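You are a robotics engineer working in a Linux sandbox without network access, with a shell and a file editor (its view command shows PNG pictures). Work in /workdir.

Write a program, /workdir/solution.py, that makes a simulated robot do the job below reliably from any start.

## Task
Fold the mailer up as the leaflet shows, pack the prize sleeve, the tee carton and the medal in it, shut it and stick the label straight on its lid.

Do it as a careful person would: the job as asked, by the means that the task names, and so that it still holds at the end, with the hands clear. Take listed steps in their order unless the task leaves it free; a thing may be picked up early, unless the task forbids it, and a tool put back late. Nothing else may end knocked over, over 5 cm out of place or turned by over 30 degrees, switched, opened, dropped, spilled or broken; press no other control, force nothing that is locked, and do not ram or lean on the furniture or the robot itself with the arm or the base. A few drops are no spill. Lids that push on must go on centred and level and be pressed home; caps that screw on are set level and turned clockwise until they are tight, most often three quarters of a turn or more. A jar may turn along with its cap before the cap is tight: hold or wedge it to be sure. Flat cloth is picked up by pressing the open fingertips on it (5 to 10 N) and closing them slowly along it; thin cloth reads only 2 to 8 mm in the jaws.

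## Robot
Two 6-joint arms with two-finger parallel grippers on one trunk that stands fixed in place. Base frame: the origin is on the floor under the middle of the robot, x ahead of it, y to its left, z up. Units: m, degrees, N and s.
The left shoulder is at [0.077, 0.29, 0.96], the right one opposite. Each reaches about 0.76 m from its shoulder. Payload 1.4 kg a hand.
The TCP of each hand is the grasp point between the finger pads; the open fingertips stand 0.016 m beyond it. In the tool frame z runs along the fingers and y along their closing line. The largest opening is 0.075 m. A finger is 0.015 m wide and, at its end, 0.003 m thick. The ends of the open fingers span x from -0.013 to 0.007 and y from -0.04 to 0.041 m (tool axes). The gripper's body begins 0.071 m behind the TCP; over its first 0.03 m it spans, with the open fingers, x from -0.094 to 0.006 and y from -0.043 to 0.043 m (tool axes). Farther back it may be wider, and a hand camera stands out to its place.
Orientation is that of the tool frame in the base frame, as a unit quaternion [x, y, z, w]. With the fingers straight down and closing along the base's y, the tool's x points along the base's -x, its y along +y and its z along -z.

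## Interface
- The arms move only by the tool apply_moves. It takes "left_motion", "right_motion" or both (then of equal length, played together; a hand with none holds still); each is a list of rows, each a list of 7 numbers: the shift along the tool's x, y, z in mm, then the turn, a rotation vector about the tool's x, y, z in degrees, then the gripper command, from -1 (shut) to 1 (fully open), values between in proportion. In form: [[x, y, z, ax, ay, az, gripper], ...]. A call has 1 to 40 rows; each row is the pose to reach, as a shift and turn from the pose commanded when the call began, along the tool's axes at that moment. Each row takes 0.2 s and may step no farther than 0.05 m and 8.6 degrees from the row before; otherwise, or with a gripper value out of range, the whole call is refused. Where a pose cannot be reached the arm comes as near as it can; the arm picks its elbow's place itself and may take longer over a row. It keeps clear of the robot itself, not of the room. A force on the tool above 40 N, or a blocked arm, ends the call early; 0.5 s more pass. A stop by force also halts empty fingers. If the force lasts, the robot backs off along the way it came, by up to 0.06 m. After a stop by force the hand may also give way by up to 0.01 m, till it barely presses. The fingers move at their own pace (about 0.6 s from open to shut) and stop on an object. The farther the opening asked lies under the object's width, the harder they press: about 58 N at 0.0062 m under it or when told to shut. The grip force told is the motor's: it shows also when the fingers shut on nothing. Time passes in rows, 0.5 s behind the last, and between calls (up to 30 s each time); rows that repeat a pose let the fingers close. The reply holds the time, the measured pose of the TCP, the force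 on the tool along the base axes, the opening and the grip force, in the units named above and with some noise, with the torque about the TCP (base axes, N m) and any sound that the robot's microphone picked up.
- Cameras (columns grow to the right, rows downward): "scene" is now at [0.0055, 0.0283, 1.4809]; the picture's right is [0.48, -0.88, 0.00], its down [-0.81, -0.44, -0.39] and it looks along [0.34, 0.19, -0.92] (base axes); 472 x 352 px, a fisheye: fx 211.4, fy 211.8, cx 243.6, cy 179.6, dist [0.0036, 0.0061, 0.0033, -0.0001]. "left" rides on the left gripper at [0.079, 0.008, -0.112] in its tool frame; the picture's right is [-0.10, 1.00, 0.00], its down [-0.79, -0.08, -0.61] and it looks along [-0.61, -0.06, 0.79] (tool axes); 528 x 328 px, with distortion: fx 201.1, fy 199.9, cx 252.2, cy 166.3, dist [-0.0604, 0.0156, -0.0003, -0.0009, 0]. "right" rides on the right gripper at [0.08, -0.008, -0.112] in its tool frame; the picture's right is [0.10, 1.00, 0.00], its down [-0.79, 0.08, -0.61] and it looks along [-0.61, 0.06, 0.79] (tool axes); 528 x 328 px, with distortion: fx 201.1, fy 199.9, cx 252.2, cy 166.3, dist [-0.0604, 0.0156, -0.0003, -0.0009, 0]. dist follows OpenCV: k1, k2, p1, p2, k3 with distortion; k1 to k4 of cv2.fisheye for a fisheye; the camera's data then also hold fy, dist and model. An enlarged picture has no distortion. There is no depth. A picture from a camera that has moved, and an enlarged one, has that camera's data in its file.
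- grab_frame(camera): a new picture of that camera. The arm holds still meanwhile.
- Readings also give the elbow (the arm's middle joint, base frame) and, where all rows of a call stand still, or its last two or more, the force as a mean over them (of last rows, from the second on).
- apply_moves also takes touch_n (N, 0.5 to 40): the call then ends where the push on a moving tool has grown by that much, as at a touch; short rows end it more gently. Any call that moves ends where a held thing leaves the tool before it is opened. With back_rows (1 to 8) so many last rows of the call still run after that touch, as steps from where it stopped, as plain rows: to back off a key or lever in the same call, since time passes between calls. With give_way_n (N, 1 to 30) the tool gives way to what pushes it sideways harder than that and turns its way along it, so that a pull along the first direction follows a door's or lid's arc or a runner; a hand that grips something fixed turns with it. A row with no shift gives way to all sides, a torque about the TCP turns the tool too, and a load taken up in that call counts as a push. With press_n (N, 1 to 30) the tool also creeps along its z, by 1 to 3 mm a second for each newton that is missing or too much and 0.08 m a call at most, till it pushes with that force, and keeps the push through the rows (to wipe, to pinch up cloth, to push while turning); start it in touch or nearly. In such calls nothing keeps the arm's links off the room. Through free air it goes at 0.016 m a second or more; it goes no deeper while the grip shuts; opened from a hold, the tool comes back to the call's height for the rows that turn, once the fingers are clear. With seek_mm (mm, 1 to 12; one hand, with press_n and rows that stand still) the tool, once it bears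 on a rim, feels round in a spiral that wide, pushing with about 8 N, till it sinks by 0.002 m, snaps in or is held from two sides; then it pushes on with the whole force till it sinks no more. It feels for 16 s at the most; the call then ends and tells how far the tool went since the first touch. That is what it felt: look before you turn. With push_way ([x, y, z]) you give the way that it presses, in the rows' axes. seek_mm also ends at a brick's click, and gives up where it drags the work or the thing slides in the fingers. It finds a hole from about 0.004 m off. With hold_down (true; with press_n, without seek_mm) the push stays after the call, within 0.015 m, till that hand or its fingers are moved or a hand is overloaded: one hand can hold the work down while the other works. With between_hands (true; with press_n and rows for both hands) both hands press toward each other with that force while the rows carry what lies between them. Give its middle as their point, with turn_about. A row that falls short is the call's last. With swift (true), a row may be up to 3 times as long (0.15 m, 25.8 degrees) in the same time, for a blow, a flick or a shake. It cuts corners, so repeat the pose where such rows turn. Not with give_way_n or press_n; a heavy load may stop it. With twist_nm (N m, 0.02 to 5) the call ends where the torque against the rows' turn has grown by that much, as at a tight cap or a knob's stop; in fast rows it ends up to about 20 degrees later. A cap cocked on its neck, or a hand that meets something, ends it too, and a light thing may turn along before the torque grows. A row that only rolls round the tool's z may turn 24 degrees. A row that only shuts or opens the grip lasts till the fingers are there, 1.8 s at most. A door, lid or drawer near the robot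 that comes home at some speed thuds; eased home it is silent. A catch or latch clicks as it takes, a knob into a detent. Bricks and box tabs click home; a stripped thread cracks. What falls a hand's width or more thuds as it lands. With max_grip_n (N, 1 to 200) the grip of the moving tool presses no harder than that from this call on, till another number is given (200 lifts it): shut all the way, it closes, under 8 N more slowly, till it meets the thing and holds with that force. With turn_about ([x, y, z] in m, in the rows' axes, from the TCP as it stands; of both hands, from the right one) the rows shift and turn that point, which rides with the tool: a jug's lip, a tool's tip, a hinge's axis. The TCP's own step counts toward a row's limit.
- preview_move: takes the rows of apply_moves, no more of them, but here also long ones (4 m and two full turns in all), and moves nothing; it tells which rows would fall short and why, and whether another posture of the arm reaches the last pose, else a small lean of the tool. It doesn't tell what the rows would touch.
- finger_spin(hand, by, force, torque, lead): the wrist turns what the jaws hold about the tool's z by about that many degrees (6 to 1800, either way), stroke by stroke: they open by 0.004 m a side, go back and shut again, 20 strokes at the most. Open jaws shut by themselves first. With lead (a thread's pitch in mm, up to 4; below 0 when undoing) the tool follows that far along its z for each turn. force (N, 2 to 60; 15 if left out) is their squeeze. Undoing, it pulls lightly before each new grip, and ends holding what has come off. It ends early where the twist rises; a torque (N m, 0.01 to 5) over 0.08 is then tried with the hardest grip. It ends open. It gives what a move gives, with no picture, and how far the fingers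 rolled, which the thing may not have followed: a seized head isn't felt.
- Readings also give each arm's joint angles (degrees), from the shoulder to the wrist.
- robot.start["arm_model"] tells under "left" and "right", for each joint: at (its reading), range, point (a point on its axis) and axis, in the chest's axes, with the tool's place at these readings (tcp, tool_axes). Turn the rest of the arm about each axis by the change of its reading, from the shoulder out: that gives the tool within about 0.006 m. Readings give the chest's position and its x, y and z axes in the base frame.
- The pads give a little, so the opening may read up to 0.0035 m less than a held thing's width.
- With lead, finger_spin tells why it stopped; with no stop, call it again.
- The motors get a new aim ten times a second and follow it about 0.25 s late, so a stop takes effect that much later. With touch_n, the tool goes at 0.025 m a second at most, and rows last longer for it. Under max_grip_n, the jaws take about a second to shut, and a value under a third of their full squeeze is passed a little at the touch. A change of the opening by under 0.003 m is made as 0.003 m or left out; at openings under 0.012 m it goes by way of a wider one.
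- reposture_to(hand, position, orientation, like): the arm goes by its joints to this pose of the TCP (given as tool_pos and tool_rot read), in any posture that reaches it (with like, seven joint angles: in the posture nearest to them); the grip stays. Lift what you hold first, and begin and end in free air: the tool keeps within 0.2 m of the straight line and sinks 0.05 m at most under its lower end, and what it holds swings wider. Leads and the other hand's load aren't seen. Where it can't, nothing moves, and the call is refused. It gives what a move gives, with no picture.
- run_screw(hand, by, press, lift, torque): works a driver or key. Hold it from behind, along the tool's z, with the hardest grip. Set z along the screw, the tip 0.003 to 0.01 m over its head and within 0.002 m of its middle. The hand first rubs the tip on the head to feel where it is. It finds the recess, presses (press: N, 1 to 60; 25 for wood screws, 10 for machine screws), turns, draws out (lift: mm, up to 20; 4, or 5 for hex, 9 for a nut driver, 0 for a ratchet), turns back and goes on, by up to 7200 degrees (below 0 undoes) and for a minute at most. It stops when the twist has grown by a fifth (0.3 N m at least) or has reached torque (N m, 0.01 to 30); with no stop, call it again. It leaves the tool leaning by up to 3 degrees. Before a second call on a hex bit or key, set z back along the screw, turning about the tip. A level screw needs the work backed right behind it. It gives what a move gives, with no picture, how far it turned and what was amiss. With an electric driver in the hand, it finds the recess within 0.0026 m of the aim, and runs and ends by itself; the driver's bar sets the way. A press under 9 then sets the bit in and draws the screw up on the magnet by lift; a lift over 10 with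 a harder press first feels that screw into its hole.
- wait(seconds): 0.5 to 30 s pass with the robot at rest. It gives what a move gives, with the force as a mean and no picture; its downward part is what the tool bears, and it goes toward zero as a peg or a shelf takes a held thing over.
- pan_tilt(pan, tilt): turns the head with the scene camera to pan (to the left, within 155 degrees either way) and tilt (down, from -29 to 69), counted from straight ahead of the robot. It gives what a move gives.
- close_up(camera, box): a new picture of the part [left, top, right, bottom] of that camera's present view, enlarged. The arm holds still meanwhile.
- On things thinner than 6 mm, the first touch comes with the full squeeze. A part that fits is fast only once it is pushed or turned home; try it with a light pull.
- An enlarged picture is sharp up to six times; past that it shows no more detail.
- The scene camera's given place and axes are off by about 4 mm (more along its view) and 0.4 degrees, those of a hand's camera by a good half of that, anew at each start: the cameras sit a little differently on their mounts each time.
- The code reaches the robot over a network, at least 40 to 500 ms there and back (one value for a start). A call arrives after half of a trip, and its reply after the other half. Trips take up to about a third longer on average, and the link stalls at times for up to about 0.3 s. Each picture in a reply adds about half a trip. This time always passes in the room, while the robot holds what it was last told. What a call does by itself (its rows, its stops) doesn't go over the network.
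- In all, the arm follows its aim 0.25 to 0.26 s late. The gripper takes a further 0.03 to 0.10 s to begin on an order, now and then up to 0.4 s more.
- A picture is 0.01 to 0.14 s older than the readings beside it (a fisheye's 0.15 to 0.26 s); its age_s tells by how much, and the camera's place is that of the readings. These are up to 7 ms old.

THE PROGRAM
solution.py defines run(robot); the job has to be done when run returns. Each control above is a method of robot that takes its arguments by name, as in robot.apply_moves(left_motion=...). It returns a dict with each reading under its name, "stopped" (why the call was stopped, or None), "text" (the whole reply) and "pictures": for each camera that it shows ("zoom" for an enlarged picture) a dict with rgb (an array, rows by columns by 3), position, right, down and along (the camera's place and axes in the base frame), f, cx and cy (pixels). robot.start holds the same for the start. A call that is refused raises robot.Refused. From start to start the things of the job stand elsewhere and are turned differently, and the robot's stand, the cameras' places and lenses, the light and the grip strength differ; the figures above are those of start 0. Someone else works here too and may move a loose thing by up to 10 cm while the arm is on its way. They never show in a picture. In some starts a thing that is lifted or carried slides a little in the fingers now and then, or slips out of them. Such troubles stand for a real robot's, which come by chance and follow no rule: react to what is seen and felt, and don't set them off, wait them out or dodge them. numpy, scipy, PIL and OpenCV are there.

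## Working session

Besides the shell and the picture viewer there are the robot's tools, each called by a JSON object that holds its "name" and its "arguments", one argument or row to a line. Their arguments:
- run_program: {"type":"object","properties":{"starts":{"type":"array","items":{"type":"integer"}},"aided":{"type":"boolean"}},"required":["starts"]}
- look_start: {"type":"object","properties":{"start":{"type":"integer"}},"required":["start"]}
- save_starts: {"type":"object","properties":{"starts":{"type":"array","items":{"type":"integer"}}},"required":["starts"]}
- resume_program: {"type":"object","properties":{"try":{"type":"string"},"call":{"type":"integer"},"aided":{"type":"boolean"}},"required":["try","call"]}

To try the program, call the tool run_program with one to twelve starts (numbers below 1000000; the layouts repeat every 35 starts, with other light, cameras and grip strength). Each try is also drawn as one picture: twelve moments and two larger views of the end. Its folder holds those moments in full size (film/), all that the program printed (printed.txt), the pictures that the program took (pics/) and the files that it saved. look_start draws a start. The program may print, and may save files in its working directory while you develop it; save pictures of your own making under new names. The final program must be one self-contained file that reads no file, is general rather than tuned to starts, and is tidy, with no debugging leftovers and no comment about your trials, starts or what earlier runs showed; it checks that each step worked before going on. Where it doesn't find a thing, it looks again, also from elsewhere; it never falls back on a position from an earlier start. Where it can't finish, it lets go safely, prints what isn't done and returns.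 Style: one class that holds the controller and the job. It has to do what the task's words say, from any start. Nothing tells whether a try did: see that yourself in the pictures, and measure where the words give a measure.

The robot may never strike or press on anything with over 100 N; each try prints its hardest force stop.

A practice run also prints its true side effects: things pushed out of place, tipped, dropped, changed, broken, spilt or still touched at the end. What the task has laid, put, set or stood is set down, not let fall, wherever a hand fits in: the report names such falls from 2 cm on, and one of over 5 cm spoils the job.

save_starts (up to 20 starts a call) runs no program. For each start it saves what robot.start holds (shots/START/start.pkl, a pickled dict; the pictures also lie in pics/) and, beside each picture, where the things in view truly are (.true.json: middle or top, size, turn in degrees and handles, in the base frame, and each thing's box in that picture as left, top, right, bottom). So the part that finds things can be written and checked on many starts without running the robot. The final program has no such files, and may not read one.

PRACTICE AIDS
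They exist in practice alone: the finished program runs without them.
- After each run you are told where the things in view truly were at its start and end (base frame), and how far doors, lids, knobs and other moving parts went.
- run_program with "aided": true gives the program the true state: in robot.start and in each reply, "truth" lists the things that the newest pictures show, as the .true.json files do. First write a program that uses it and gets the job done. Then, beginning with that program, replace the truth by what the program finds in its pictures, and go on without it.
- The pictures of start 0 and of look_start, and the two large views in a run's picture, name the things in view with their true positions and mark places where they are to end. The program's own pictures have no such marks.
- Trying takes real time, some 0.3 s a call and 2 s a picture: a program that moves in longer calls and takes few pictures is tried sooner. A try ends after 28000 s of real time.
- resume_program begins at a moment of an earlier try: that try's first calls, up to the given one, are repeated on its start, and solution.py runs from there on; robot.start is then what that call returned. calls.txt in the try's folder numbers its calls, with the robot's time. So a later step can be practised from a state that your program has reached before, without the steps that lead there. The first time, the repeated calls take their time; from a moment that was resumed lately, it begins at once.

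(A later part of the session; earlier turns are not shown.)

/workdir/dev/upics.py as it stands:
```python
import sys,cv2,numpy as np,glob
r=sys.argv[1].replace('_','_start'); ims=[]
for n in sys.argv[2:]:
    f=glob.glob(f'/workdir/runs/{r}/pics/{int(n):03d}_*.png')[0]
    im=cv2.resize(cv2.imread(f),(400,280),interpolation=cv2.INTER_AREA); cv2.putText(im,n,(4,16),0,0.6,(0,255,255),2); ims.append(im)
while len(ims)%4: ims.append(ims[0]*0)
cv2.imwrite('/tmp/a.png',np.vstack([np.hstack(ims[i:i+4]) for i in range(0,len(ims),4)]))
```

```bash
cd /workdir && cat src/d_control.py src/f_look.py
```

```text
class MailerJob:
    """The arms' controller and the job. A step that goes wrong raises RuntimeError and is tried again."""

    FRICTION = np.array([0.15, 0.25, 0.3, 0.22, 0.22, 0.2])  # degrees by which each joint trails its command
    AMPLE = 9.0  # ease beyond this is of no further use
    LEVER = np.array([1, 1, 2.5])  # mm that a unit of a place's x, y and yaw counts for

    def __init__(self, robot):
        self.robot, self.reply = robot, robot.start
        self.errors = {hand: ERROR_MEAN.copy() for hand in HANDS}
        self.sent = {hand: self.read(hand) for hand in HANDS}
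        self.joints = {hand: inverse(hand, *self.sent[hand]) for hand in HANDS}
        self.aim = {hand: (*self.actual(hand), self.width(hand), np.array(TIP), np.zeros(3)) for hand in HANDS}
        self.heading, self.unsure = {hand: np.zeros(6) for hand in HANDS}, set(HANDS)
        self.scene, self.scene_error = None, np.zeros(6)
        self.box, self.things, self.stations, self.packed = None, {}, {}, []
        self.folds = {crease(panel, hand): 0.0 for panel in list(PANELS)[1:] for hand in HANDS}
        self.edge, self.leaflet, self.sighted = None, None, None
        self.unlatched, self.awkward, self.flaws = set(), set(), set()

    # ------------------------------------------------------------ readings

    def call(self, control, **arguments):
        reply = getattr(self.robot, control)(**arguments)
        if 'left_tool_pos' in reply:
            self.reply = reply
        if re.search('heard:.*click', reply['text']):
            self.unlatched.clear()
        return reply

    def read(self, hand):
        tool = Rotation.from_quat(self.reply[f'{hand}_tool_rot']).as_matrix()
        return np.array(self.reply[f'{hand}_tool_pos']) * 1000 - TABLE, tool

    def width(self, hand):
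        return self.reply[f'{hand}_width'] * 1000

    def error(self, hand, q, count=ARM_ERRORS):
        return error_basis(hand, q)[:, :count] @ self.errors[hand][:count]

    def actual(self, hand):
        tcp, tool = self.read(hand)
        error = self.error(hand, inverse(hand, tcp, tool))
        return tcp + error[:3], matrix_of(error[3:]) @ tool

    def where(self, hand, tip=TIP, place=None):
        """Where a point of the tool is, in the frame that the hand's poses are given in."""
        tcp, tool = self.actual(hand)
        point = tcp + tool @ np.multiply(tip, (1, SIDE[hand], 1))
        return to_local(self.box if place is None else place, point) * (SIDE[hand], 1, 1)

    def lag(self, hand):
        """How much higher the hand's pushing point is than it was told to be."""
        (tcp, tool), (goal, turned, _, tip, _) = self.actual(hand), self.aim[hand]
        return (tcp - goal + (tool - turned) @ tip)[2]

    def spheres(self, hand, q=None, load=()):
        """Balls that make up the hand, its load and its arm."""
        tcp, tool, pivots, _ = forward(hand, inverse(hand, *self.actual(hand)) if q is None else q)
        centres, radii = hand_spheres(self.width(hand))
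        arm = through(pivots[1:5], 50)
        girth = np.where(np.minimum(norm(arm - pivots[2]), norm(arm - pivots[4]) + 60) < 110, 65, 50)
        return np.vstack([[*centres, *load] @ tool.T + tcp, arm]), np.r_[radii, [0] * len(load), girth]

    def robot_spheres(self):
        centres, radii = (np.concatenate(part) for part in zip(*map(self.spheres, HANDS)))
        return centres, radii + np.minimum(0.15 * radii + 4, 8)

    # ------------------------------------------------------------ motion

    def joints_for(self, hand, tcp, tool, tip, force):
        """Joint command that truly puts the tool at a pose and has its soft joints push with a force."""
        q = nearest_joints(hand, tcp, tool, tip)
        for _ in range(2):
            error = self.error(hand, q)
            q = nearest_joints(hand, tcp - error[:3], matrix_of(-error[3:]) @ tool, tip)
        tcp, tool, pivots, axes = forward(hand, q)
        q += np.cross(axes, tcp + tool @ tip - pivots) @ force / STIFFNESS
        return nearest_joints(hand, *forward(hand, q)[:2], tip)

    def rows_for(self, aims, step, swing):
        """Joint commands and openings that take each hand straight through its aims, all hands in step."""
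        rows = {hand: [] for hand in aims}
        for goals in zip(*aims.values()):
            legs = {hand: (self.aim[hand], goal) for hand, goal in zip(aims, goals)}
            count = max(max(norm(b[0] - a[0]) / step, norm(vector_of(a[1].T @ b[1])) / swing, norm(b[4] - a[4]) / 6)
                        for a, b in legs.values())
            for hand, (a, b) in legs.items():
                for share in np.linspace(0, 1, int(count) + 2)[1:]:
                    tcp, _, width, tip, force = (p + (q - p) * share for p, q in zip(a, b))
                    tool = a[1] @ matrix_of(vector_of(a[1].T @ b[1]) * share)
                    rows[hand].append((self.joints_for(hand, tcp, tool, tip, force), width))
                self.aim[hand] = b
        return rows

    def motion(self, hand, rows):
        """Tool poses to send for these rows, with a lead for the joints' friction."""
        poses = []
        for q, width in rows:
            self.heading[hand] = np.clip(self.heading[hand] + (q - self.joints[hand]) * 5, -1, 1)
            self.joints[hand] = q
            poses.append((*forward(hand, q + self.FRICTION * self.heading[hand])[:2], width))
        return poses

    def batch(self, queue):
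        """As many of the queued poses as fit in a call, in steps that the robot takes: each row's index and poses."""
        rows, last = [], self.sent
        for index, poses in enumerate(zip(*queue.values())):
            legs = {hand: (*last[hand][:2], tcp - last[hand][0], vector_of(last[hand][1].T @ tool), width)
                    for hand, (tcp, tool, width) in zip(queue, poses)}
            count = 1 + int(max(max(norm(leg[2]) / 49, norm(leg[3]) / 8.5) for leg in legs.values()))
            if len(rows) + count > 40:
                break
            for share in np.linspace(0, 1, count + 1)[1:]:
                last = {hand: (tcp + shift * share, tool @ matrix_of(swing * share), width)
                        for hand, (tcp, tool, shift, swing, width) in legs.items()}
                rows.append((index, last))
        return rows

    def relative(self, hand, tcp, tool, width):
        origin, axes = self.sent[hand]
        return np.r_[(tcp - origin) @ axes, vector_of(axes.T @ tool), np.clip(width / 37.5 - 1, -1, 1)].tolist()

    def send(self, moves, hold=0, **options):
        """Play each hand's rows in as many calls as they need, and go on after harmless stops."""
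        queue, cuts = {hand: self.motion(hand, part + part[-1:] * hold) for hand, part in moves.items()}, 0
        while any(queue.values()):
            rows = self.batch(queue)
            motions = {f'{hand}_motion': [self.relative(hand, *poses[hand]) for _, poses in rows] for hand in queue}
            reply = self.call('apply_moves', **motions, **options)
            text, stop = reply['text'], reply['stopped']
            cut = re.search(r'(?:stopped in|as the arm can:) row (\d+)', text)
            index, poses = rows[min(int(cut[1]), len(rows)) - 1 if cut else -1]
            short = 1000 * max(map(float, re.findall(r'short by ([\d.]+) m', text)), default=0)
            self.sent.update({hand: pose[:2] for hand, pose in poses.items()})
            for hand in [hand for hand in HANDS if stop or f'{hand} hand out of reach' in text]:
                self.unsure.add(hand)
                if stop or short > 20 or norm(self.read(hand)[0] - self.sent[hand][0]) < short + 5:
                    self.sent[hand] = self.read(hand)
            cuts += bool(cut or stop)
            struck = stop and 'left the tool' not in text and not any(f'({hand} hand)' in text for hand in set(HANDS) - set(moves))
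            if struck or cuts > 7 or (short > 20 and 'would meet' in text):
                raise RuntimeError(f'a move was cut short ({stop or "out of reach"})')
            queue = {hand: part[index + (not stop):] for hand, part in queue.items()}
            for hand in set(HANDS) - set(queue) if stop else ():  # a stop drops the command of the resting hand too
                queue[hand] = self.motion(hand, [(self.joints[hand], self.aim[hand][2])]) * len(queue[OTHER[hand]])

    def move(self, hand, *poses, place=None, step=30, swing=8, **options):
        """Take a hand through poses in straight lines."""
        place = self.box if place is None else place
        self.send(self.rows_for({hand: [placed(hand, pose, place) for pose in poses]}, step, swing), **options)

    def route(self, hand, goal, load):
        """A way through joint space to the goal that keeps hand and load off everything on the table."""
        start, others = inverse(hand, *self.aim[hand][:2]), self.spheres(OTHER[hand])
        other_arm = arm_points(OTHER[hand], *self.sent[OTHER[hand]])
        card = cKDTree(outline_points(mailer_solids(self.box, self.folds))) if self.box is not None else None

        def cost(keys):
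            path = through([start, *keys, goal], 4)
            tcp, tool = (np.array(part) for part in zip(*(forward(hand, q)[:2] for q in path)))
            centres, radii = (np.concatenate(part) for part in zip(*(self.spheres(hand, q, load) for q in path)))
            gaps = [centres[:, 2], self.room(centres, self.things), (norm(centres[:, None] - others[0]) - 1.35 * others[1]).min(1)]
            gaps += [card.query(centres)[0] - 4] if card else []
            crowding = np.maximum(18 + radii - np.min(gaps, 0), 0) ** 2
            margins = [reach_margin(hand, tcp, tool), arms_apart(arm_points(hand, tcp, tool), other_arm) / 3 - 8]
            return len(path) + crowding.sum() / 10 - np.minimum(margins, 0).sum() * 10

        options = [[]]
        if cost([]) > np.max(abs(goal - start)) / 4 + 8:
            ends, random = [forward(hand, q)[:2] for q in (start, goal)], np.random.default_rng(0)
            for _ in range(40):
                detour = random.uniform((-90, -40, 0), (30, 160, 140)) * (1, -SIDE[hand], 1)
                options.append([inverse(hand, tcp + detour * random.uniform(0.1, 1, 3), tool) for tcp, tool in ends])
        return through([start, *min(options, key=cost), goal], 12)

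    def adrift(self, hand):
        """In free air: whether the robot's idea of the command has parted from ours, which is then set nearly right."""
        parted = norm(self.read(hand)[0] - self.sent[hand][0]) > (8 if hand in self.unsure else 16)
        if parted:
            self.sent[hand], self.aim[hand] = self.read(hand), (*self.actual(hand), *self.aim[hand][2:])
            self.unsure.add(hand)
        return parted

    def travel(self, hand, pose, place=None, load=()):
        """Take a hand to a pose through free air; load holds points of what it carries, in tool axes."""
        aim = placed(hand, pose, self.box if place is None else place)
        self.adrift(hand)
        if norm(aim[0] - self.aim[hand][0]) + norm(vector_of(aim[1].T @ self.aim[hand][1])) + abs(aim[2] - self.aim[hand][2]) < 1:
            return
        path = self.route(hand, inverse(hand, *aim[:2]), load)
        self.send(self.rows_for({hand: [(*forward(hand, q)[:2], *aim[2:]) for q in path]}, 48, 8.3), hold=1,
                  max_grip_n=GENTLE if len(load) else FIRM)
        if self.adrift(hand):
            self.move(hand, pose, place=place, hold=1)

    def park(self, *hands):
        """Take hands out of the way; there a command that a stop has left unsure is given anew, in absolute terms."""
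        for hand in hands:
            self.travel(hand, PARKED, ROBOT)
            if hand in self.unsure:
                tcp, tool = self.sent[hand]
                self.call('reposture_to', hand=hand, position=((tcp + TABLE) / 1000).tolist(),
                          orientation=Rotation.from_matrix(tool).as_quat().tolist(), like=list(self.reply[f'{hand}_joint angles']))
                self.unsure.remove(hand)

    def wait(self, seconds):
        self.call('wait', seconds=seconds)

    # ------------------------------------------------------------ pictures

    def camera(self, source, picture):
        """A picture with its camera's place corrected."""
        if source == 'scene':
            pivot, error = picture['position'] * 1000 - TABLE, self.scene_error
        else:
            pivot, error = self.read(source)[0], self.error(source, inverse(source, *self.read(source)), None)
        rot = matrix_of(error[3:])
        position = pivot + error[:3] + rot @ (picture['position'] * 1000 - TABLE - pivot)
        axes = {axis: rot @ picture[axis] for axis in ('right', 'down', 'along')}
        return dict(picture, position=(position + TABLE) / 1000, **axes)

    def view(self, source, points, margin, pitch=1.0):
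        """A new top view around these points, from the scene camera (enlarged) or a hand's camera."""
        picture = self.scene if source == 'scene' else self.call('grab_frame', camera=source)['pictures'][source]
        camera = self.camera(source, picture)
        flat = shadow(camera['position'] * 1000 - TABLE, points)
        flat = np.clip(flat, np.min(points, 0)[:2] - 150, np.max(points, 0)[:2] + 150)
        low, high = flat.min(0) - margin, flat.max(0) + margin
        if source == 'scene':
            pixels = project(camera, [(x, y, 0) for x in np.linspace(low[0], high[0], 3) for y in (low[1], high[1])])
            box = np.clip([pixels.min(0), pixels.max(0) + 1], 0, picture['rgb'].shape[1::-1]).astype(int)
            camera = self.camera(source, self.call('close_up', camera=source, box=box.ravel().tolist())['pictures']['zoom'])
        view = top_view(camera, (low + high) / 2, np.max(high - low) / 2, pitch, self.robot_spheres())
        return self.on_table(view) if source == 'scene' else view

    def on_table(self, view):
        """A scene view less the leaflet and the floor."""
        if self.leaflet:
            steps = np.arange(len(view.seen)) * view.pitch
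            grid = np.stack(np.meshgrid(view.corner[0] + steps, view.corner[1] + steps), -1)
            view.seen[(sample(*self.leaflet, grid) < 4) | (grid[..., 0] < self.edge - 4)] = 0
        return view

    # ------------------------------------------------------------ finding things

    def overview(self):
        """Top view of the whole table."""
        self.scene = self.call('grab_frame', camera='scene')['pictures']['scene']
        return self.on_table(top_view(self.camera('scene', self.scene), MIDDLE, 640, 3, self.robot_spheres()))

    def find_table(self):
        """Find the table's near edge and map the distance to the leaflet."""
        view = self.overview()
        share = (np.maximum(colour_map(view, 'table'), colour_map(view, 'mailer')) * view.seen).sum(0) / (view.seen.sum(0) + 1)
        ahead = view.corner[0] + np.arange(len(share)) * view.pitch
        self.edge = ahead[np.argmax(np.convolve(share, [1] * 5 + [-1] * 5, 'same') * (ahead > 100))]
        white = binary_fill_holes(np.pad(colour_map(view, 'leaflet') * view.seen > 0.5, ((0, 0), (0, 1)), 'maximum'))
        white = cv2.morphologyEx(np.uint8(white[:, :-1] & (ahead > self.edge)), cv2.MORPH_OPEN, disc(view, 36))
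        if not white.any():
            raise RuntimeError('the leaflet was not found')
        self.leaflet = view, np.maximum(distance_transform_edt(1 - white) * view.pitch - 6, 0)

    def measure(self, name, near, source='scene', swing=90, **lie):
        """The place of a prize or the label near a spot, or None."""
        solids = partial(thing_solids, name, **lie)
        view = self.view(source, outline_points(solids(near)), 50)
        if name in PRIZES:  # the front wall hides a part of what lies in the box
            view.seen[render(view, mailer_solids(self.box, self.folds, ['front']), 1) > 0] = 0
        colour = colour_map(view, name)
        place = search(view, colour, solids, near, near[2] + np.arange(-swing, swing, 6), 2)
        place, covariance, matched = fit(view, colour, solids, place, (10, 10, 10), (5, 3, 2))
        shown = np.sum(render(view, solids(place), 1) * (view.seen - 0.4)) > 0
        return place if shown and matched > 0.55 and np.diag(covariance).max() < 2 else None

    def find(self, name):
        """Measure a thing where it was; else look over the whole table, at last with the hands out of the way."""
        for attempt in range(name not in self.things, 3):
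            near = self.things.get(name)
            if attempt:
                self.park(*HANDS[:2 * attempt - 2])
                view = self.overview()
                near = search(view, colour_map(view, name), lambda place: thing_solids(name, place), MIDDLE, range(-180, 0, 20), 2)
            place = self.measure(name, near)
            if place is not None:
                self.things[name] = place
                return place
        raise RuntimeError(f'the {name} was not found')

    def find_block(self):
        """Measure the label and the block that it lies on; the label's free end is its frame's -y."""
        if 'block' in self.things:
            self.things['label'] = np.r_[to_world(self.things['block'], -BLOCK_BEHIND_LABEL)[:2], self.things['block'][2]]
        try:
            label = self.find('label')
        finally:
            self.things.pop('label', None)
        label[2] = wrap(label[2] + 90, 180) - 90
        self.things['block'] = np.r_[to_world(label, BLOCK_BEHIND_LABEL)[:2], label[2]]
        return label

    def watch(self, doubts=None):
        """Measure the mailer's place and folds; doubts give a range for each fold that is not known roughly."""
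        names = list(self.folds)

        def solids(values):
            return mailer_solids(values[:3], dict(self.folds, **dict(zip(names, values[3:]))))

        for attempt in range(3):
            near = self.box
            if attempt or near is None:
                view = self.overview()
                yaws = range(-180, 180, 8) if self.folds['back'] < 45 else self.box[2] + np.arange(-64, 65, 8)
                near = search(view, colour_map(view, 'mailer'), solids, MIDDLE, yaws, 4)
            view = self.view('scene', outline_points(solids(near)), 45)
            colour = colour_map(view, 'mailer')
            near = search(view, colour, solids, near, near[2] + np.arange(-24, 25, 4), 4)
            near = fit(view, colour, solids, near, (20, 20, 10), (10, 5, 3))[0]
            values = [*near, *likely_folds(view, colour, near, self.folds, doubts or {}).values()]
            for _ in range(3):
                guess = values
                values, covariance, matched = fit(view, colour, solids, guess, [5, 5, 3] + [3] * len(names), (5, 3, 2))
                if np.max(abs(values - guess)[3:]) < 6:
                    break
            if matched > 0.45 and np.diag(covariance)[:3].max() < 2:
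                self.box, self.folds = values[:3], dict(zip(names, values[3:]))
                return
        raise RuntimeError('the mailer was not recognised')

    def glance(self, hand, name, part=None):
        """A hand's camera, and the map of a thing's colour in its picture or in an enlarged part of it."""
        reply = self.call('close_up', camera=hand, box=part) if part else self.call('grab_frame', camera=hand)
        camera = self.camera(hand, reply['pictures']['zoom' if part else hand])
        return camera, colour_map(View(np.float32(camera['rgb']), *[1] * 5), name)

    def sight_in_jaws(self, hand, name):
        """The row of the hand's picture in which a held prize has its far edge."""
        colour = self.glance(hand, name)[1][:220, 150:355]
        patches = cv2.connectedComponentsWithStats(np.uint8(colour >= 0.7 * colour.max()))[2][1:]
        return patches[patches[:, cv2.CC_STAT_AREA].argmax(), cv2.CC_STAT_TOP]

    def watch_lid(self):
        """Measure lid and flap by their outline from the side; from above, a lid that stands ajar looks shut."""
        with suppress(RuntimeError):
            self.watch({'lid': (0, 90)})
        hand = max(HANDS, key=lambda hand: self.ease(hand, [BESIDE_LID, shifted(BESIDE_LID, (-110, 0, -30))], self.box, self.things)[0])
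        self.travel(hand, BESIDE_LID)
        camera, colour = self.glance(hand, 'mailer', [110, 55, 395, 232])
        self.park(hand)

        def cover(angles):
            shape = np.zeros(colour.shape, np.float32)
            for solid in mailer_solids(self.box, dict(self.folds, **dict(zip(chain('flap'), angles)))):
                for face, _ in solid:
                    cv2.fillPoly(shape, [np.int32(project(camera, face))], 1)
            return cv2.matchTemplate(np.pad(np.float32(colour) - 0.45, [(14, 14), (40, 40)]), shape, cv2.TM_CCORR).max()

        _, lid, flap = max(product([90], range(-22, 91, 8), range(-30, 91, 15)), key=cover)
        self.expect(hand, 'flap', max(product([90], range(lid - 6, min(lid + 7, 93), 2), (flap, flap - 6, flap + 6)), key=cover))
        self.watch()
```

```bash
cd /workdir && cat src/h_hands.py src/z_dev.py; sed -n 395,470p runs/148_start404/calls.txt | cut -c1-110
```

```text
    # ------------------------------------------------------------ taking and letting go

    def check_place(self):
        view = self.view('scene', outline_points(mailer_solids(self.box, self.folds)), 45, 2)
        astray = (colour_map(view, 'mailer') - render(view, mailer_solids(self.box, self.folds), 1)) * view.seen
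        if cv2.erode(np.uint8(astray > 0.5), disc(view, 6)).sum() > 40:
            raise RuntimeError('the mailer was moved')

    def approach(self, hand, pose):
        """Bring a hand near the mailer, and see that the mailer has stayed where it was meanwhile."""
        self.travel(hand, pose)
        self.check_place()

    def clamp(self, hand, pose, thickness=CARD, newtons=FIRM, place=None):
        """Shut the jaws at a pose, on something of that thickness."""
        self.move(hand, pose, place=place, step=8, hold=2 if newtons > 50 else 5, max_grip_n=newtons)
        self.check_grip(hand, thickness)

    def check_grip(self, hand, thickness=CARD):
        if abs(self.width(hand) - thickness) > 1.7 + thickness / 15:
            raise RuntimeError(f'the {hand} hand holds {self.width(hand):.1f} mm instead of {thickness} mm')

    def take(self, hand, pose, opening=36, back=32, rise=45, **grip):
        ready = shifted(pose, back=back, width=opening)
        self.approach(hand, shifted(ready, rise * Z))
        self.move(hand, ready, shifted(pose, width=opening), step=20, hold=1)
        self.clamp(hand, pose, **grip)

    def draw_off(self, hand, opening=24, back=32, rise=50, ahead=0):
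        """Stop pushing, open the jaws where they are and draw them back."""
        tcp, tool, width, tip, _ = self.aim[hand]
        opening, off = max(opening, width), tcp - back * tool[:, 2] + ahead * X
        keys = [(tcp, width), (tcp, opening), (tcp, opening), (off + 0.35 * rise * Z, opening), (off + rise * Z, opening)]
        self.send(self.rows_for({hand: [(at, tool, jaws, tip, np.zeros(3)) for at, jaws in keys]}, 25, 8))

    def release(self, hand, *way):
        self.draw_off(hand, *way)
        self.park(hand)

    def let_go(self):
        """Free both hands from whatever they are at, first the one that is not holding the work."""
        ways = [(32, 50), (0, 82), (32, 50), (0, 82, 70)]  # the last leads away from the robot's body
        for way, hand in product(ways, sorted(HANDS, key=lambda hand: norm(self.aim[hand][4]))):
            if norm(self.actual(hand)[0] - placed(hand, PARKED, ROBOT)[0]) > 20:
                self.aim[hand] = (*self.actual(hand), self.width(hand), self.aim[hand][3], np.zeros(3))
                with suppress(RuntimeError, self.robot.Refused):
                    self.release(hand, min(self.width(hand) + 20, 75), *way)

    def bear_on(self, hand, pose):
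        self.approach(hand, shifted(pose, 70 * Z))
        self.move(hand, shifted(pose, 10 * Z), shifted(pose, 5 * Z), pose, shifted(pose, force=down(3)),
                  shifted(pose, force=down(HOLDING)))

    def hold_down(self, hand, station):
        """Bring the mailer to a station and press it on the table by this hand's side."""
        self.stage(station)
        hold, = self.best_hold(station, self.box, self.things)
        self.bear_on(hand, hold)
        if hold.at[2] == 0:  # on the flat card, the touch shows what is left of the arm's error in height
            self.errors[hand][HEIGHT_ERROR] += 0.4 * np.clip(3 - self.where(hand)[2], -6, 6)

    # ------------------------------------------------------------ moving the mailer and the prizes

    def pushing(self, places):
        """How easily both hands slide the flat blank through these places, their frames, and each one's pose."""
        places = places + (places - places[0]) / 4  # the blank trails the fingers
        middles, swings = to_world(places, 15 * Y), places[:, 2] - (places[0, 2] + places[-1, 2]) / 2
        frames = np.c_[middles[:, :2], swings - 90]
        options = [Pose(100 * X, facing(camera, ahead, 15), 0) for camera in (-50, -90) for ahead in (10, -5, 18, 25)]
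        ease = np.array([[self.ease(hand, [pose], frames, self.things).min() for pose in options] for hand in HANDS])
        return ease.max(1).min(), frames, [options[best] for best in ease.argmax(1)]

    def push(self, places):
        """Slide the flat blank under the fingertips along these places, as far as one stroke goes well."""
        longest = min(len(places) // int(np.ptp(places[:, 2]) // 50 + 1) + 1, len(places))
        count = max(range(min(longest, 4), longest + 1), key=lambda count: min(self.pushing(places[:count])[0], 4) + count / 4)
        (_, frames, poses), aims = self.pushing(places[:count]), {}
        for hand, pose in zip(HANDS, poses):
            self.travel(hand, shifted(pose, 70 * Z), frames[0])
            path = [placed(hand, pose, frame) for frame in frames]
            steps = np.diff([aim[0] for aim in path], axis=0)
            pushes = [(*aim[:4], down(5) + 3 * step / (norm(step) + 1)) for aim, step in zip(path[1:], steps)]
            landing = [shifted(pose, height * Z) for height in (70, 40, 15, 8, 3, 0)] + [shifted(pose, force=down(5))] * 2
            aims[hand] = [placed(hand, pose, frames[0]) for pose in landing] + pushes + pushes[-1:] \
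                + [placed(hand, pose, frames[-1]) for pose in landing[::-1]]
        self.check_place()
        self.send(self.rows_for(aims, 31, 8))
        self.box = places[count - 1]
        self.park(*HANDS)

    def carry(self, hand, poses, station):
        """Slide the mailer to a station by a panel in the jaws, while the hand goes through the poses."""
        places = self.way(self.box, self.stations[station], self.folds)
        count, thickness = max(len(places), len(poses)), self.width(hand)
        aims = [placed(hand, poses[(i + 1) * (len(poses) - 1) // count], places[(i + 1) * (len(places) - 1) // count]) for i in range(count)]
        self.send(self.rows_for({hand: aims}, 14, 5), hold=2)
        self.box = self.stations[station].copy()
        self.check_grip(hand, max(thickness, CARD))

    def at_station(self, station):
        here, there = self.fitness(station, [self.box, self.stations[station]])
        far = self.apart(self.box, self.stations[station])
        return far < (12 if here > 1 else 6) or (far < 45 and here > there - 3.5)

    def stage(self, station):
        """Bring the mailer to a station, with the prizes out of the way."""
        self.clear_way(station)
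        for _ in range(12):
            if self.at_station(station):
                return
            places = self.way(self.box, self.stations[station], self.folds)
            if self.folds['front'] < 45:
                self.push(places)
            else:
                pose, thickness, newtons = (HOLD_SIDE, 9, 20) if self.folds['right inner'] > 60 else (HOLD_FRONT, CARD, FIRM)
                hand = max(HANDS, key=lambda hand: self.ease(hand, [pose], places, self.things).min())
                self.take(hand, pose, 46 - 2 * thickness, thickness=thickness, newtons=newtons)
                self.carry(hand, [pose], station)
                self.release(hand, 26, 25, 60)
            self.watch()
        raise RuntimeError('the mailer could not be slid into place')

    def prize_grip(self, name, place, leans, things):
        """The easiest way to take a prize at a place: its ease, the hand, the lean and the prize's frame."""
        frames = np.add(place, np.outer(range(0, 360, 90 if name == 'medal' else 180), Z))
        things, ways = {other: at for other, at in things.items() if other != name}, []
        for hand, lean in product(HANDS, leans):
            pose = shifted(on_prize(name, lean), width=SIZES[name][0] + 24)
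            ease = self.ease(hand, [pose, shifted(pose, 25 * Z, 52)], frames, things)
            ways.append((ease.max() - abs(lean - 30) / 30 - SIDE[hand] * place[1] / 1000, hand, lean, frames[ease.argmax()]))
        return max(ways, key=lambda way: way[0])

    def pick(self, name, hand, lean, frame):
        """Lift a prize a little, or out of the box; gives its outline in tool axes."""
        pose = on_prize(name, lean)
        ready = shifted(pose, width=SIZES[name][0] + 24)
        self.travel(hand, shifted(ready, 25 * Z, 52), frame)
        seen = self.measure(name, frame, hand)
        if seen is not None and norm(seen[:2] - frame[:2]) < 14:
            frame = np.r_[(frame[:2] + seen[:2]) / 2, frame[2]]
        elif seen is not None or missing(self.view('scene', [frame * (1, 1, 0)], 90), name, frame):
            raise RuntimeError(f'the {name} was moved')
        self.awkward.add(name)  # unless the hand gets down to it
        self.move(hand, shifted(ready, 30 * Z), ready, place=frame, step=15, hold=1, touch_n=12)
        self.awkward.remove(name)
        self.clamp(hand, pose, SIZES[name][0] - 1, GENTLE, frame)
        self.sighted = self.sight_in_jaws(hand, name)
        self.move(hand, shifted(pose, (25 if norm(frame[:2] - self.box[:2]) > 110 else 76) * Z), place=frame)
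        del self.things[name]
        tcp, tool = placed(hand, pose, frame)[:2]
        return (outline_points(thing_solids(name, frame), 30) * (1, 1, 0) - tcp) @ tool

    def set_down(self, name, hand, poses, place, slack):
        """Take a prize through the poses, set it down at the last one and let go."""
        self.move(hand, *poses[:-1], place=place, step=10, hold=1)
        self.check_grip(hand, SIZES[name][0] - 1)
        self.move(hand, shifted(poses[-1], force=down(1.5)), place=place, step=4, hold=2)
        self.release(hand, self.width(hand) + slack, 8, 80)

    def shift(self, name, used):
        """Put a prize on a free spot, from which it is easily packed."""
        leans = [lean for lean in (0, 15, 30, 45, 58) if lean < 41 + on_prize(name).at[2]]  # the camera must clear the table
        _, hand, lean, frame = self.prize_grip(name, self.find(name), leans, self.things)
        view = self.overview()
        bare = distance_transform_edt(colour_map(view, 'table') * view.seen + render(view, thing_solids(name, frame), 1) > 0.5)
        spots = np.array(list(product(range(240, 640, 20), range(-560, 561, 20), (-120, -90, -60))), float)
        spots = spots[sample(view, bare, spots) * view.pitch > 55]
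        things = {other: at for other, at in self.things.items() if other != name}
        poses = [shifted(on_prize(name, angle), by, width=75) for angle in (lean, 30) for by in (0, (0, -20, 65))]
        gaps = np.array([np.min(cuboid_distance(spot, SIZES[name], used[:, :3]) - used[:, 3]) for spot in spots])
        gaps = np.minimum(gaps - 10, self.room(spots * (1, 1, 0), things) - 65)
        ease = np.minimum(self.ease(hand, poses, spots, dict(things, **{'open box': self.stations['packing']})), gaps / 2)
        spot = spots[np.argmax(ease - self.apart(spots, frame) / 200)]
        self.travel(hand, shifted(on_prize(name, lean), 25 * Z), spot, self.pick(name, hand, lean, frame))
        self.things[name] = spot
        self.set_down(name, hand, [shifted(on_prize(name, lean), up * Z) for up in (8, 0)], spot, 20)
        self.watch()

    def clear_way(self, station):
        """Move those prizes that lie where the work goes on from this station, or that are awkward to pack."""
        loose = [name for name in PRIZES if name not in self.packed]
        view = self.overview()
        for name in loose:
            if name not in self.things or missing(view, name, self.things[name]):
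                self.find(name)
        used = self.used_space(station)
        for name in sorted(loose, key=lambda name: self.things[name][0]):
            place, things = self.things[name], {**self.things, 'open box': self.stations['packing']}
            if np.min(cuboid_distance(place, SIZES[name], used[:, :3]) - used[:, 3]) < (10 if station == 'front' else 0) \
                    or name in self.awkward or self.prize_grip(name, place, [30], things)[0] < 3:
                self.shift(name, used)



# ================================================================ development only
import pickle, time, traceback, os, zlib, base64, sys
np.set_printoptions(precision=1, suppress=True, linewidth=220)
LOG = open('log.txt', 'w')
def log(*a): print(*a, file=LOG, flush=True)
SHORT = {'front wall': 'front', 'back wall': 'back', 'lid': 'lid', 'tuck flap': 'flap'}
for _s in HANDS:
    for _k, _v in {'outer wall': 'outer', 'wall top': 'top', 'inner wall': 'inner', 'front ear': 'front ear', 'back ear': 'back ear', 'lid wing': 'wing'}.items(): SHORT[f'{_s} {_k}'] = f'{_s} {_v}'
def abbr(n): return {'front': 'F', 'back': 'B', 'lid': 'L', 'flap': 'T'}.get(n) or n[0].upper() + ''.join(w[0] for w in n.split()[1:])
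LAST = [0]; _fit = fit
def fit(*a, **k): r = _fit(*a, **k); LAST[0] = r[2]; return r
class Halt(Exception): pass
class Dev(MailerJob):
    n = 0; truth = {}; index = 0; STOP = 99; TRIES = 99
    def say(self, *a): log(f'[{self.n} {self.reply["time_s"]:.0f}s]', *a)
    def call(self, control, **k):
        try: r = super().call(control, **k)
        except Exception as e:
            self.n += 1; self.say('REFUSED', str(e)[:300]); raise
        self.n += 1
        if control in ('apply_moves', 'wait'):
            for line in r['text'].split('\n'):
                key = line.split(':')[0]
                if not (key.startswith(('time_s', 'left_', 'right_', 'chest', 'head pan', 'truth', 'stops so far')) or 'joints allow' in key): self.say('  !', self.stack(), line[:200])
            with open('moves.txt', 'a') as f:
                print(self.n, self.stack(), *(f"{h[0]} tip {self.where(h) if self.box is not None else ''} lag {self.actual(h)[0] - self.aim[h][0]} w {self.width(h):.1f} F {np.array(r[h + '_ft_force']).round()}" for h in HANDS if h + '_motion' in k or norm(self.aim[h][4])), file=f)
        if r.get('pictures') and control in ('grab_frame', 'close_up'):
            self.truth = {t['name']: t for t in r.get('truth') or []}
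            pic = dict(next(iter(r['pictures'].values()))); pic['rgb'] = cv2.imencode('.png', pic['rgb'][:, :, ::-1])[1]
            with open(f'p_{self.n:04d}.pkl', 'wb') as f:
                pickle.dump(dict(source=k['camera'], control=control, picture=pic, stack=self.stack(), reply={a: b for a, b in self.reply.items() if a not in ('pictures', 'arm_model', 'text')}, truth=self.truth, state=self.state(False)), f)
        return r
    def stack(self):
        f, names = sys._getframe(), []
        while f: names.append(f.f_code.co_name); f = f.f_back
        names = [n for n in names[::-1] if hasattr(MailerJob, n) and n not in ('call', 'send', 'run', 'attempt', 'fold')]
        return '>'.join(n for n, m in zip(names, [None] + names) if n != m)
    def state(self, full=True):
        s = {k: v for k, v in self.__dict__.items() if k not in ('robot', 'reply', 'scene', 'truth', 'leaflet', 'STOP', 'TRIES')}
        if full and self.leaflet is not None:
            v = self.leaflet[0]; s['leaflet'] = (tuple(v._replace(rgb=None, seen=None)), np.uint8(np.minimum(self.leaflet[1].round(), 255)))
            s['scene'] = dict(self.scene, rgb=np.zeros_like(self.scene['rgb']))
        return s
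    def restore(self, blob):
        s = pickle.loads(zlib.decompress(base64.b64decode(blob))); s['leaflet'] = View(*s['leaflet'][0]), np.float64(s['leaflet'][1]); self.__dict__.update(s)
    def true_place(self, name, d=0):
        t = self.truth.get(name)
        return t and 'centre' in t and np.array([t['centre'][0] * 1000, t['centre'][1] * 1000, t['yaw'] + d])
    def peek(self, tag, *cams):
        for c in cams: self.call('grab_frame', camera=c)
        T0 = dict(self.truth) if cams else {}
        self.view('scene', outline_points(mailer_solids(self.box, self.folds)), 20); T0.update(self.truth); self.truth = T0
        T = {SHORT.get(n[7:]): t.get('now') for n, t in self.truth.items() if SHORT.get(n[7:])}; p = self.true_place('mailer')
        self.say('peek', tag, '' if p is None else f"off {wrap(p - self.box)} tilt {self.truth['mailer']['tilt']}", ' '.join(f'{abbr(n)}={T[n]:.0f}' for n in self.folds if abs(T.get(n, 0)) > 2.5))
    def watch(self, doubts=None):
        self.doubts = doubts
        try: super().watch(doubts)
        finally:
            T = {SHORT.get(n[7:]): t.get('now') for n, t in self.truth.items() if SHORT.get(n[7:])}; p = self.true_place('mailer')
            self.say('watch', self.box, f'm{LAST[0]:.2f}', '' if p is None or self.box is None else f"err {wrap(self.box - p)} tilt {self.truth['mailer']['tilt']}",
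                     ' '.join(f"{abbr(n)}={a:.0f}" + (f"({T[n]:.0f})" if n in T and abs(T[n] - a) > 2.5 else '') for n, a in self.folds.items() if max(abs(a), abs(T.get(n, 0))) > 3.5))
    def measure(self, name, near, source='scene', **lie):
        self.asked = name, near, source, lie; r = super().measure(name, near, source, **lie); p = self.true_place({'sleeve': 'prize sleeve'}.get(name, name), 0 if name == 'label' else -90)
        self.say('measure', name, source, r, '' if p is None or r is None else f"err {wrap(r - p, np.array([999, 999, 90]))}"); return r
    def sight_in_jaws(self, hand, name): r = super().sight_in_jaws(hand, name); self.say('sight', name, r, r - self.sighted if 'pick' not in self.stack() else ''); return r
    def glance(self, *a):
        r = super().glance(*a)
        if len(a) > 2: self.say('side truth', [self.truth.get(n, {}).get('now') for n in ('mailer back wall', 'mailer lid', 'mailer tuck flap')])
        return r
    def check_grip(self, hand, *a): self.say('grip', self.stack(), hand, f'{self.width(hand):.1f}'); super().check_grip(hand, *a)
    def plan(self): super().plan(); self.say('plan edge', self.edge, {n: f'{p} {self.fitness(n, p)[0]:.0f}' for n, p in self.stations.items()})
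    def calibrate(self, hand): super().calibrate(hand); self.say('errors', hand, self.errors[hand] * np.r_[[1] * 6, [10] * 4, [1] * 11])
    def shift(self, name, used): self.say('SHIFT', name, self.things.get(name)); super().shift(name, used); self.say('shifted to', self.things.get(name))
    def steps(self):
        def wrapped(index, name, step):
            def go():
                if index >= self.STOP: raise Halt
                self.index = index
                with open(f'ck_{self.n:04d}.b64', 'wb') as f: f.write(base64.b64encode(zlib.compress(pickle.dumps(self.state()))))
                self.say('== STEP', index, name)
                try: return step()
                except (RuntimeError, self.robot.Refused) as e:
                    self.say('FAILED', name, ':', str(e)[:150], '/', e.__context__, [f.name for f in traceback.extract_tb(e.__traceback__)][2:]); print('retry', self.n, name, ':', str(e)[:80])
                    self.TRIES -= 1
                    if self.TRIES <= 0: raise Halt
                    raise
            return go
        return {name: wrapped(i, name, step) for i, (name, step) in enumerate(super().steps().items()) if i >= self.index}
    def run(self):
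        t = time.time()
        try: super().run()
        except Halt: print('halt at', self.index)
        except Exception: log(traceback.format_exc()); print(traceback.format_exc()[-400:])
        self.say('END real', round(time.time() - t), 'cpu', round(time.process_time()))
395 886.0 s apply_moves
396 889.6 s apply_moves
397 889.7 s grab_frame
398 890.6 s apply_moves
399 894.2 s apply_moves
400 894.4 s grab_frame
401 896.6 s apply_moves
402 896.8 s close_up
403 899.4 s apply_moves
404 901.0 s apply_moves
405 903.2 s apply_moves
406 907.0 s apply_moves
407 907.2 s close_up
408 907.5 s close_up
409 907.6 s grab_frame
410 911.6 s apply_moves
411 911.7 s close_up
412 913.6 s apply_moves
413 916.6 s apply_moves
414 919.3 s apply_moves
415 921.9 s apply_moves
416 925.6 s apply_moves
417 925.7 s close_up
418 929.1 s apply_moves
419 929.2 s close_up
420 931.6 s apply_moves
421 931.7 s close_up
422 935.8 s apply_moves
423 935.9 s close_up
424 937.5 s apply_moves
425 939.0 s apply_moves
426 944.6 s apply_moves
427 955.2 s wait
428 958.0 s apply_moves
429 960.0 s apply_moves
430 963.7 s apply_moves
431 965.9 s apply_moves
432 969.1 s apply_moves
433 969.3 s close_up
434 969.6 s grab_frame
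435 973.9 s apply_moves
436 974.0 s close_up
437 976.4 s apply_moves
438 976.5 s close_up
439 980.5 s apply_moves
440 980.6 s close_up
441 982.3 s apply_moves
442 983.7 s apply_moves
443 989.4 s apply_moves
444 1000.0 s wait
445 1002.8 s apply_moves
446 1004.8 s apply_moves
447 1008.4 s apply_moves
448 1010.6 s apply_moves
449 1015.1 s apply_moves
450 1015.2 s close_up
451 1015.6 s grab_frame
452 1019.6 s apply_moves
453 1019.7 s close_up
454 1021.6 s apply_moves
455 1023.2 s apply_moves
456 1027.5 s apply_moves
457 1036.1 s wait
458 1038.5 s apply_moves
459 1041.0 s apply_moves
460 1045.4 s apply_moves
461 1045.5 s close_up
462 1049.7 s apply_moves
463 1049.8 s close_up
464 1052.3 s apply_moves
465 1061.0 s apply_moves
466 1069.6 s apply_moves
467 1070.8 s apply_moves
468 1074.2 s apply_moves
469 1075.7 s apply_moves
470 1077.5 s apply_moves
```

```bash
cd /workdir && cat > dev/cl.py <<'E'
import sys,glob,os
r=sys.argv[1].replace('_','_start'); a,b=int(sys.argv[2]),int(sys.argv[3])
L=[l.split() for l in open(f'/workdir/runs/{r}/calls.txt') if l[0].isdigit()]
k=0; out=[]; t0=0
for l in L:
    n,t,c=int(l[0]),float(l[1]),l[3]
    pic=c in('grab_frame','close_up'); k+=pic
    if a<=n<=b: out.append(f"{n}:{'P' if pic else c[0]}{'' if pic else f'{t-t0:.1f}'}")
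    t0=t
print(' '.join(out))
E
python3 dev/cl.py 148_404 458 557; ls runs/148_start404/pics | grep png | tail -32 | tr '\n' ' '; echo; ls runs/148_start400/pics | grep png | tail -125 | sed 's/.png//' | tr '\n' ' '
```

```text
458:a2.4 459:a2.5 460:a4.4 461:P 462:a4.2 463:P 464:a2.5 465:a8.7 466:a8.6 467:a1.2 468:a3.4 469:a1.5 470:a1.8 471:a1.6 472:w5.6 473:a2.4 474:a3.8 475:P 476:a4.2 477:P 478:a3.9 479:P 480:a4.1 481:P 482:a1.6 483:a1.9 484:a2.0 485:w5.6 486:a2.4 487:a3.8 488:P 489:a4.2 490:P 491:a3.7 492:P 493:a4.2 494:P 495:a1.7 496:a1.8 497:a2.0 498:w5.6 499:a2.4 500:a3.7 501:P 502:a4.5 503:P 504:a4.5 505:P 506:a3.8 507:P 508:a1.7 509:a1.8 510:a2.0 511:w5.6 512:a2.4 513:a3.7 514:P 515:a4.5 516:P 517:a4.5 518:P 519:a3.8 520:P 521:a1.7 522:a1.8 523:a1.8 524:w5.6 525:a2.4 526:a3.7 527:P 528:a4.5 529:P 530:a4.5 531:P 532:a3.9 533:P 534:a1.7 535:a1.8 536:a2.0 537:w5.6 538:a2.4 539:a3.7 540:P 541:a4.5 542:P 543:a4.5 544:P 545:a3.8 546:P 547:a1.7 548:a1.8 549:a1.8 550:w5.6 551:a2.5 552:a3.4 553:P 554:a4.5 555:P 556:a4.5 557:P
493_zoom.png 494_scene.png 496_zoom.png 504_zoom.png 506_zoom.png 519_zoom.png 521_zoom.png 523_zoom.png 525_zoom.png 532_zoom.png 535_zoom.png 537_zoom.png 539_zoom.png 546_zoom.png 548_zoom.png 550_zoom.png 552_zoom.png 559_zoom.png 562_zoom.png 564_zoom.png 566_zoom.png 573_zoom.png 575_zoom.png 577_zoom.png 579_zoom.png 586_zoom.png 589_zoom.png 591_zoom.png 593_zoom.png 600_zoom.png 602_zoom.png 604_zoom.png 
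469_zoom 470_zoom 471_scene 472_zoom 474_right 477_right 480_right 482_zoom 487_zoom 488_zoom 489_scene 491_zoom 493_zoom 495_zoom 505_zoom 506_scene 508_zoom 514_zoom 516_zoom 518_zoom 520_zoom 531_zoom 532_scene 534_zoom 542_zoom 544_zoom 557_zoom 559_zoom 561_zoom 563_zoom 566_zoom 574_zoom 576_zoom 578_zoom 579_scene 581_zoom 587_zoom 589_zoom 597_zoom 599_zoom 601_zoom 603_zoom 616_zoom 618_zoom 620_zoom 622_zoom 625_zoom 633_zoom 635_zoom 637_zoom 638_scene 640_zoom 646_zoom 648_zoom 656_zoom 658_zoom 660_zoom 662_zoom 675_zoom 677_zoom 679_zoom 681_zoom 684_zoom 691_zoom 694_zoom 696_zoom 697_scene 699_zoom 705_zoom 707_zoom 715_zoom 717_zoom 719_zoom 721_zoom 734_zoom 736_zoom 738_zoom 740_zoom 743_zoom 750_zoom 752_zoom 754_zoom 755_scene 757_zoom 763_zoom 765_zoom 773_zoom 775_zoom 777_zoom 779_zoom 792_zoom 794_zoom 796_zoom 798_zoom 801_zoom 808_zoom 810_zoom 812_zoom 813_scene 815_zoom 821_zoom 823_zoom 831_zoom 833_zoom 835_zoom 837_zoom 850_zoom 852_zoom 854_zoom 856_zoom 859_zoom 866_zoom 868_zoom 870_zoom 871_scene 873_zoom 879_zoom 881_zoom 889_zoom 891_zoom 893_zoom 895_zoom 907_zoom 910_zoom 912_zoom 
```

```bash
cd /workdir && python3 dev/upics.py 148_404 496 504 506 519 521 523 525 535 537 550 602 604 && cp /tmp/a.png /tmp/b.png && python3 dev/upics.py 148_400 508 516 518 520 531 534 542 544 557 559 561 563 566 574 576 578 587 589 597 599 && echo ok
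```

```text
ok
```

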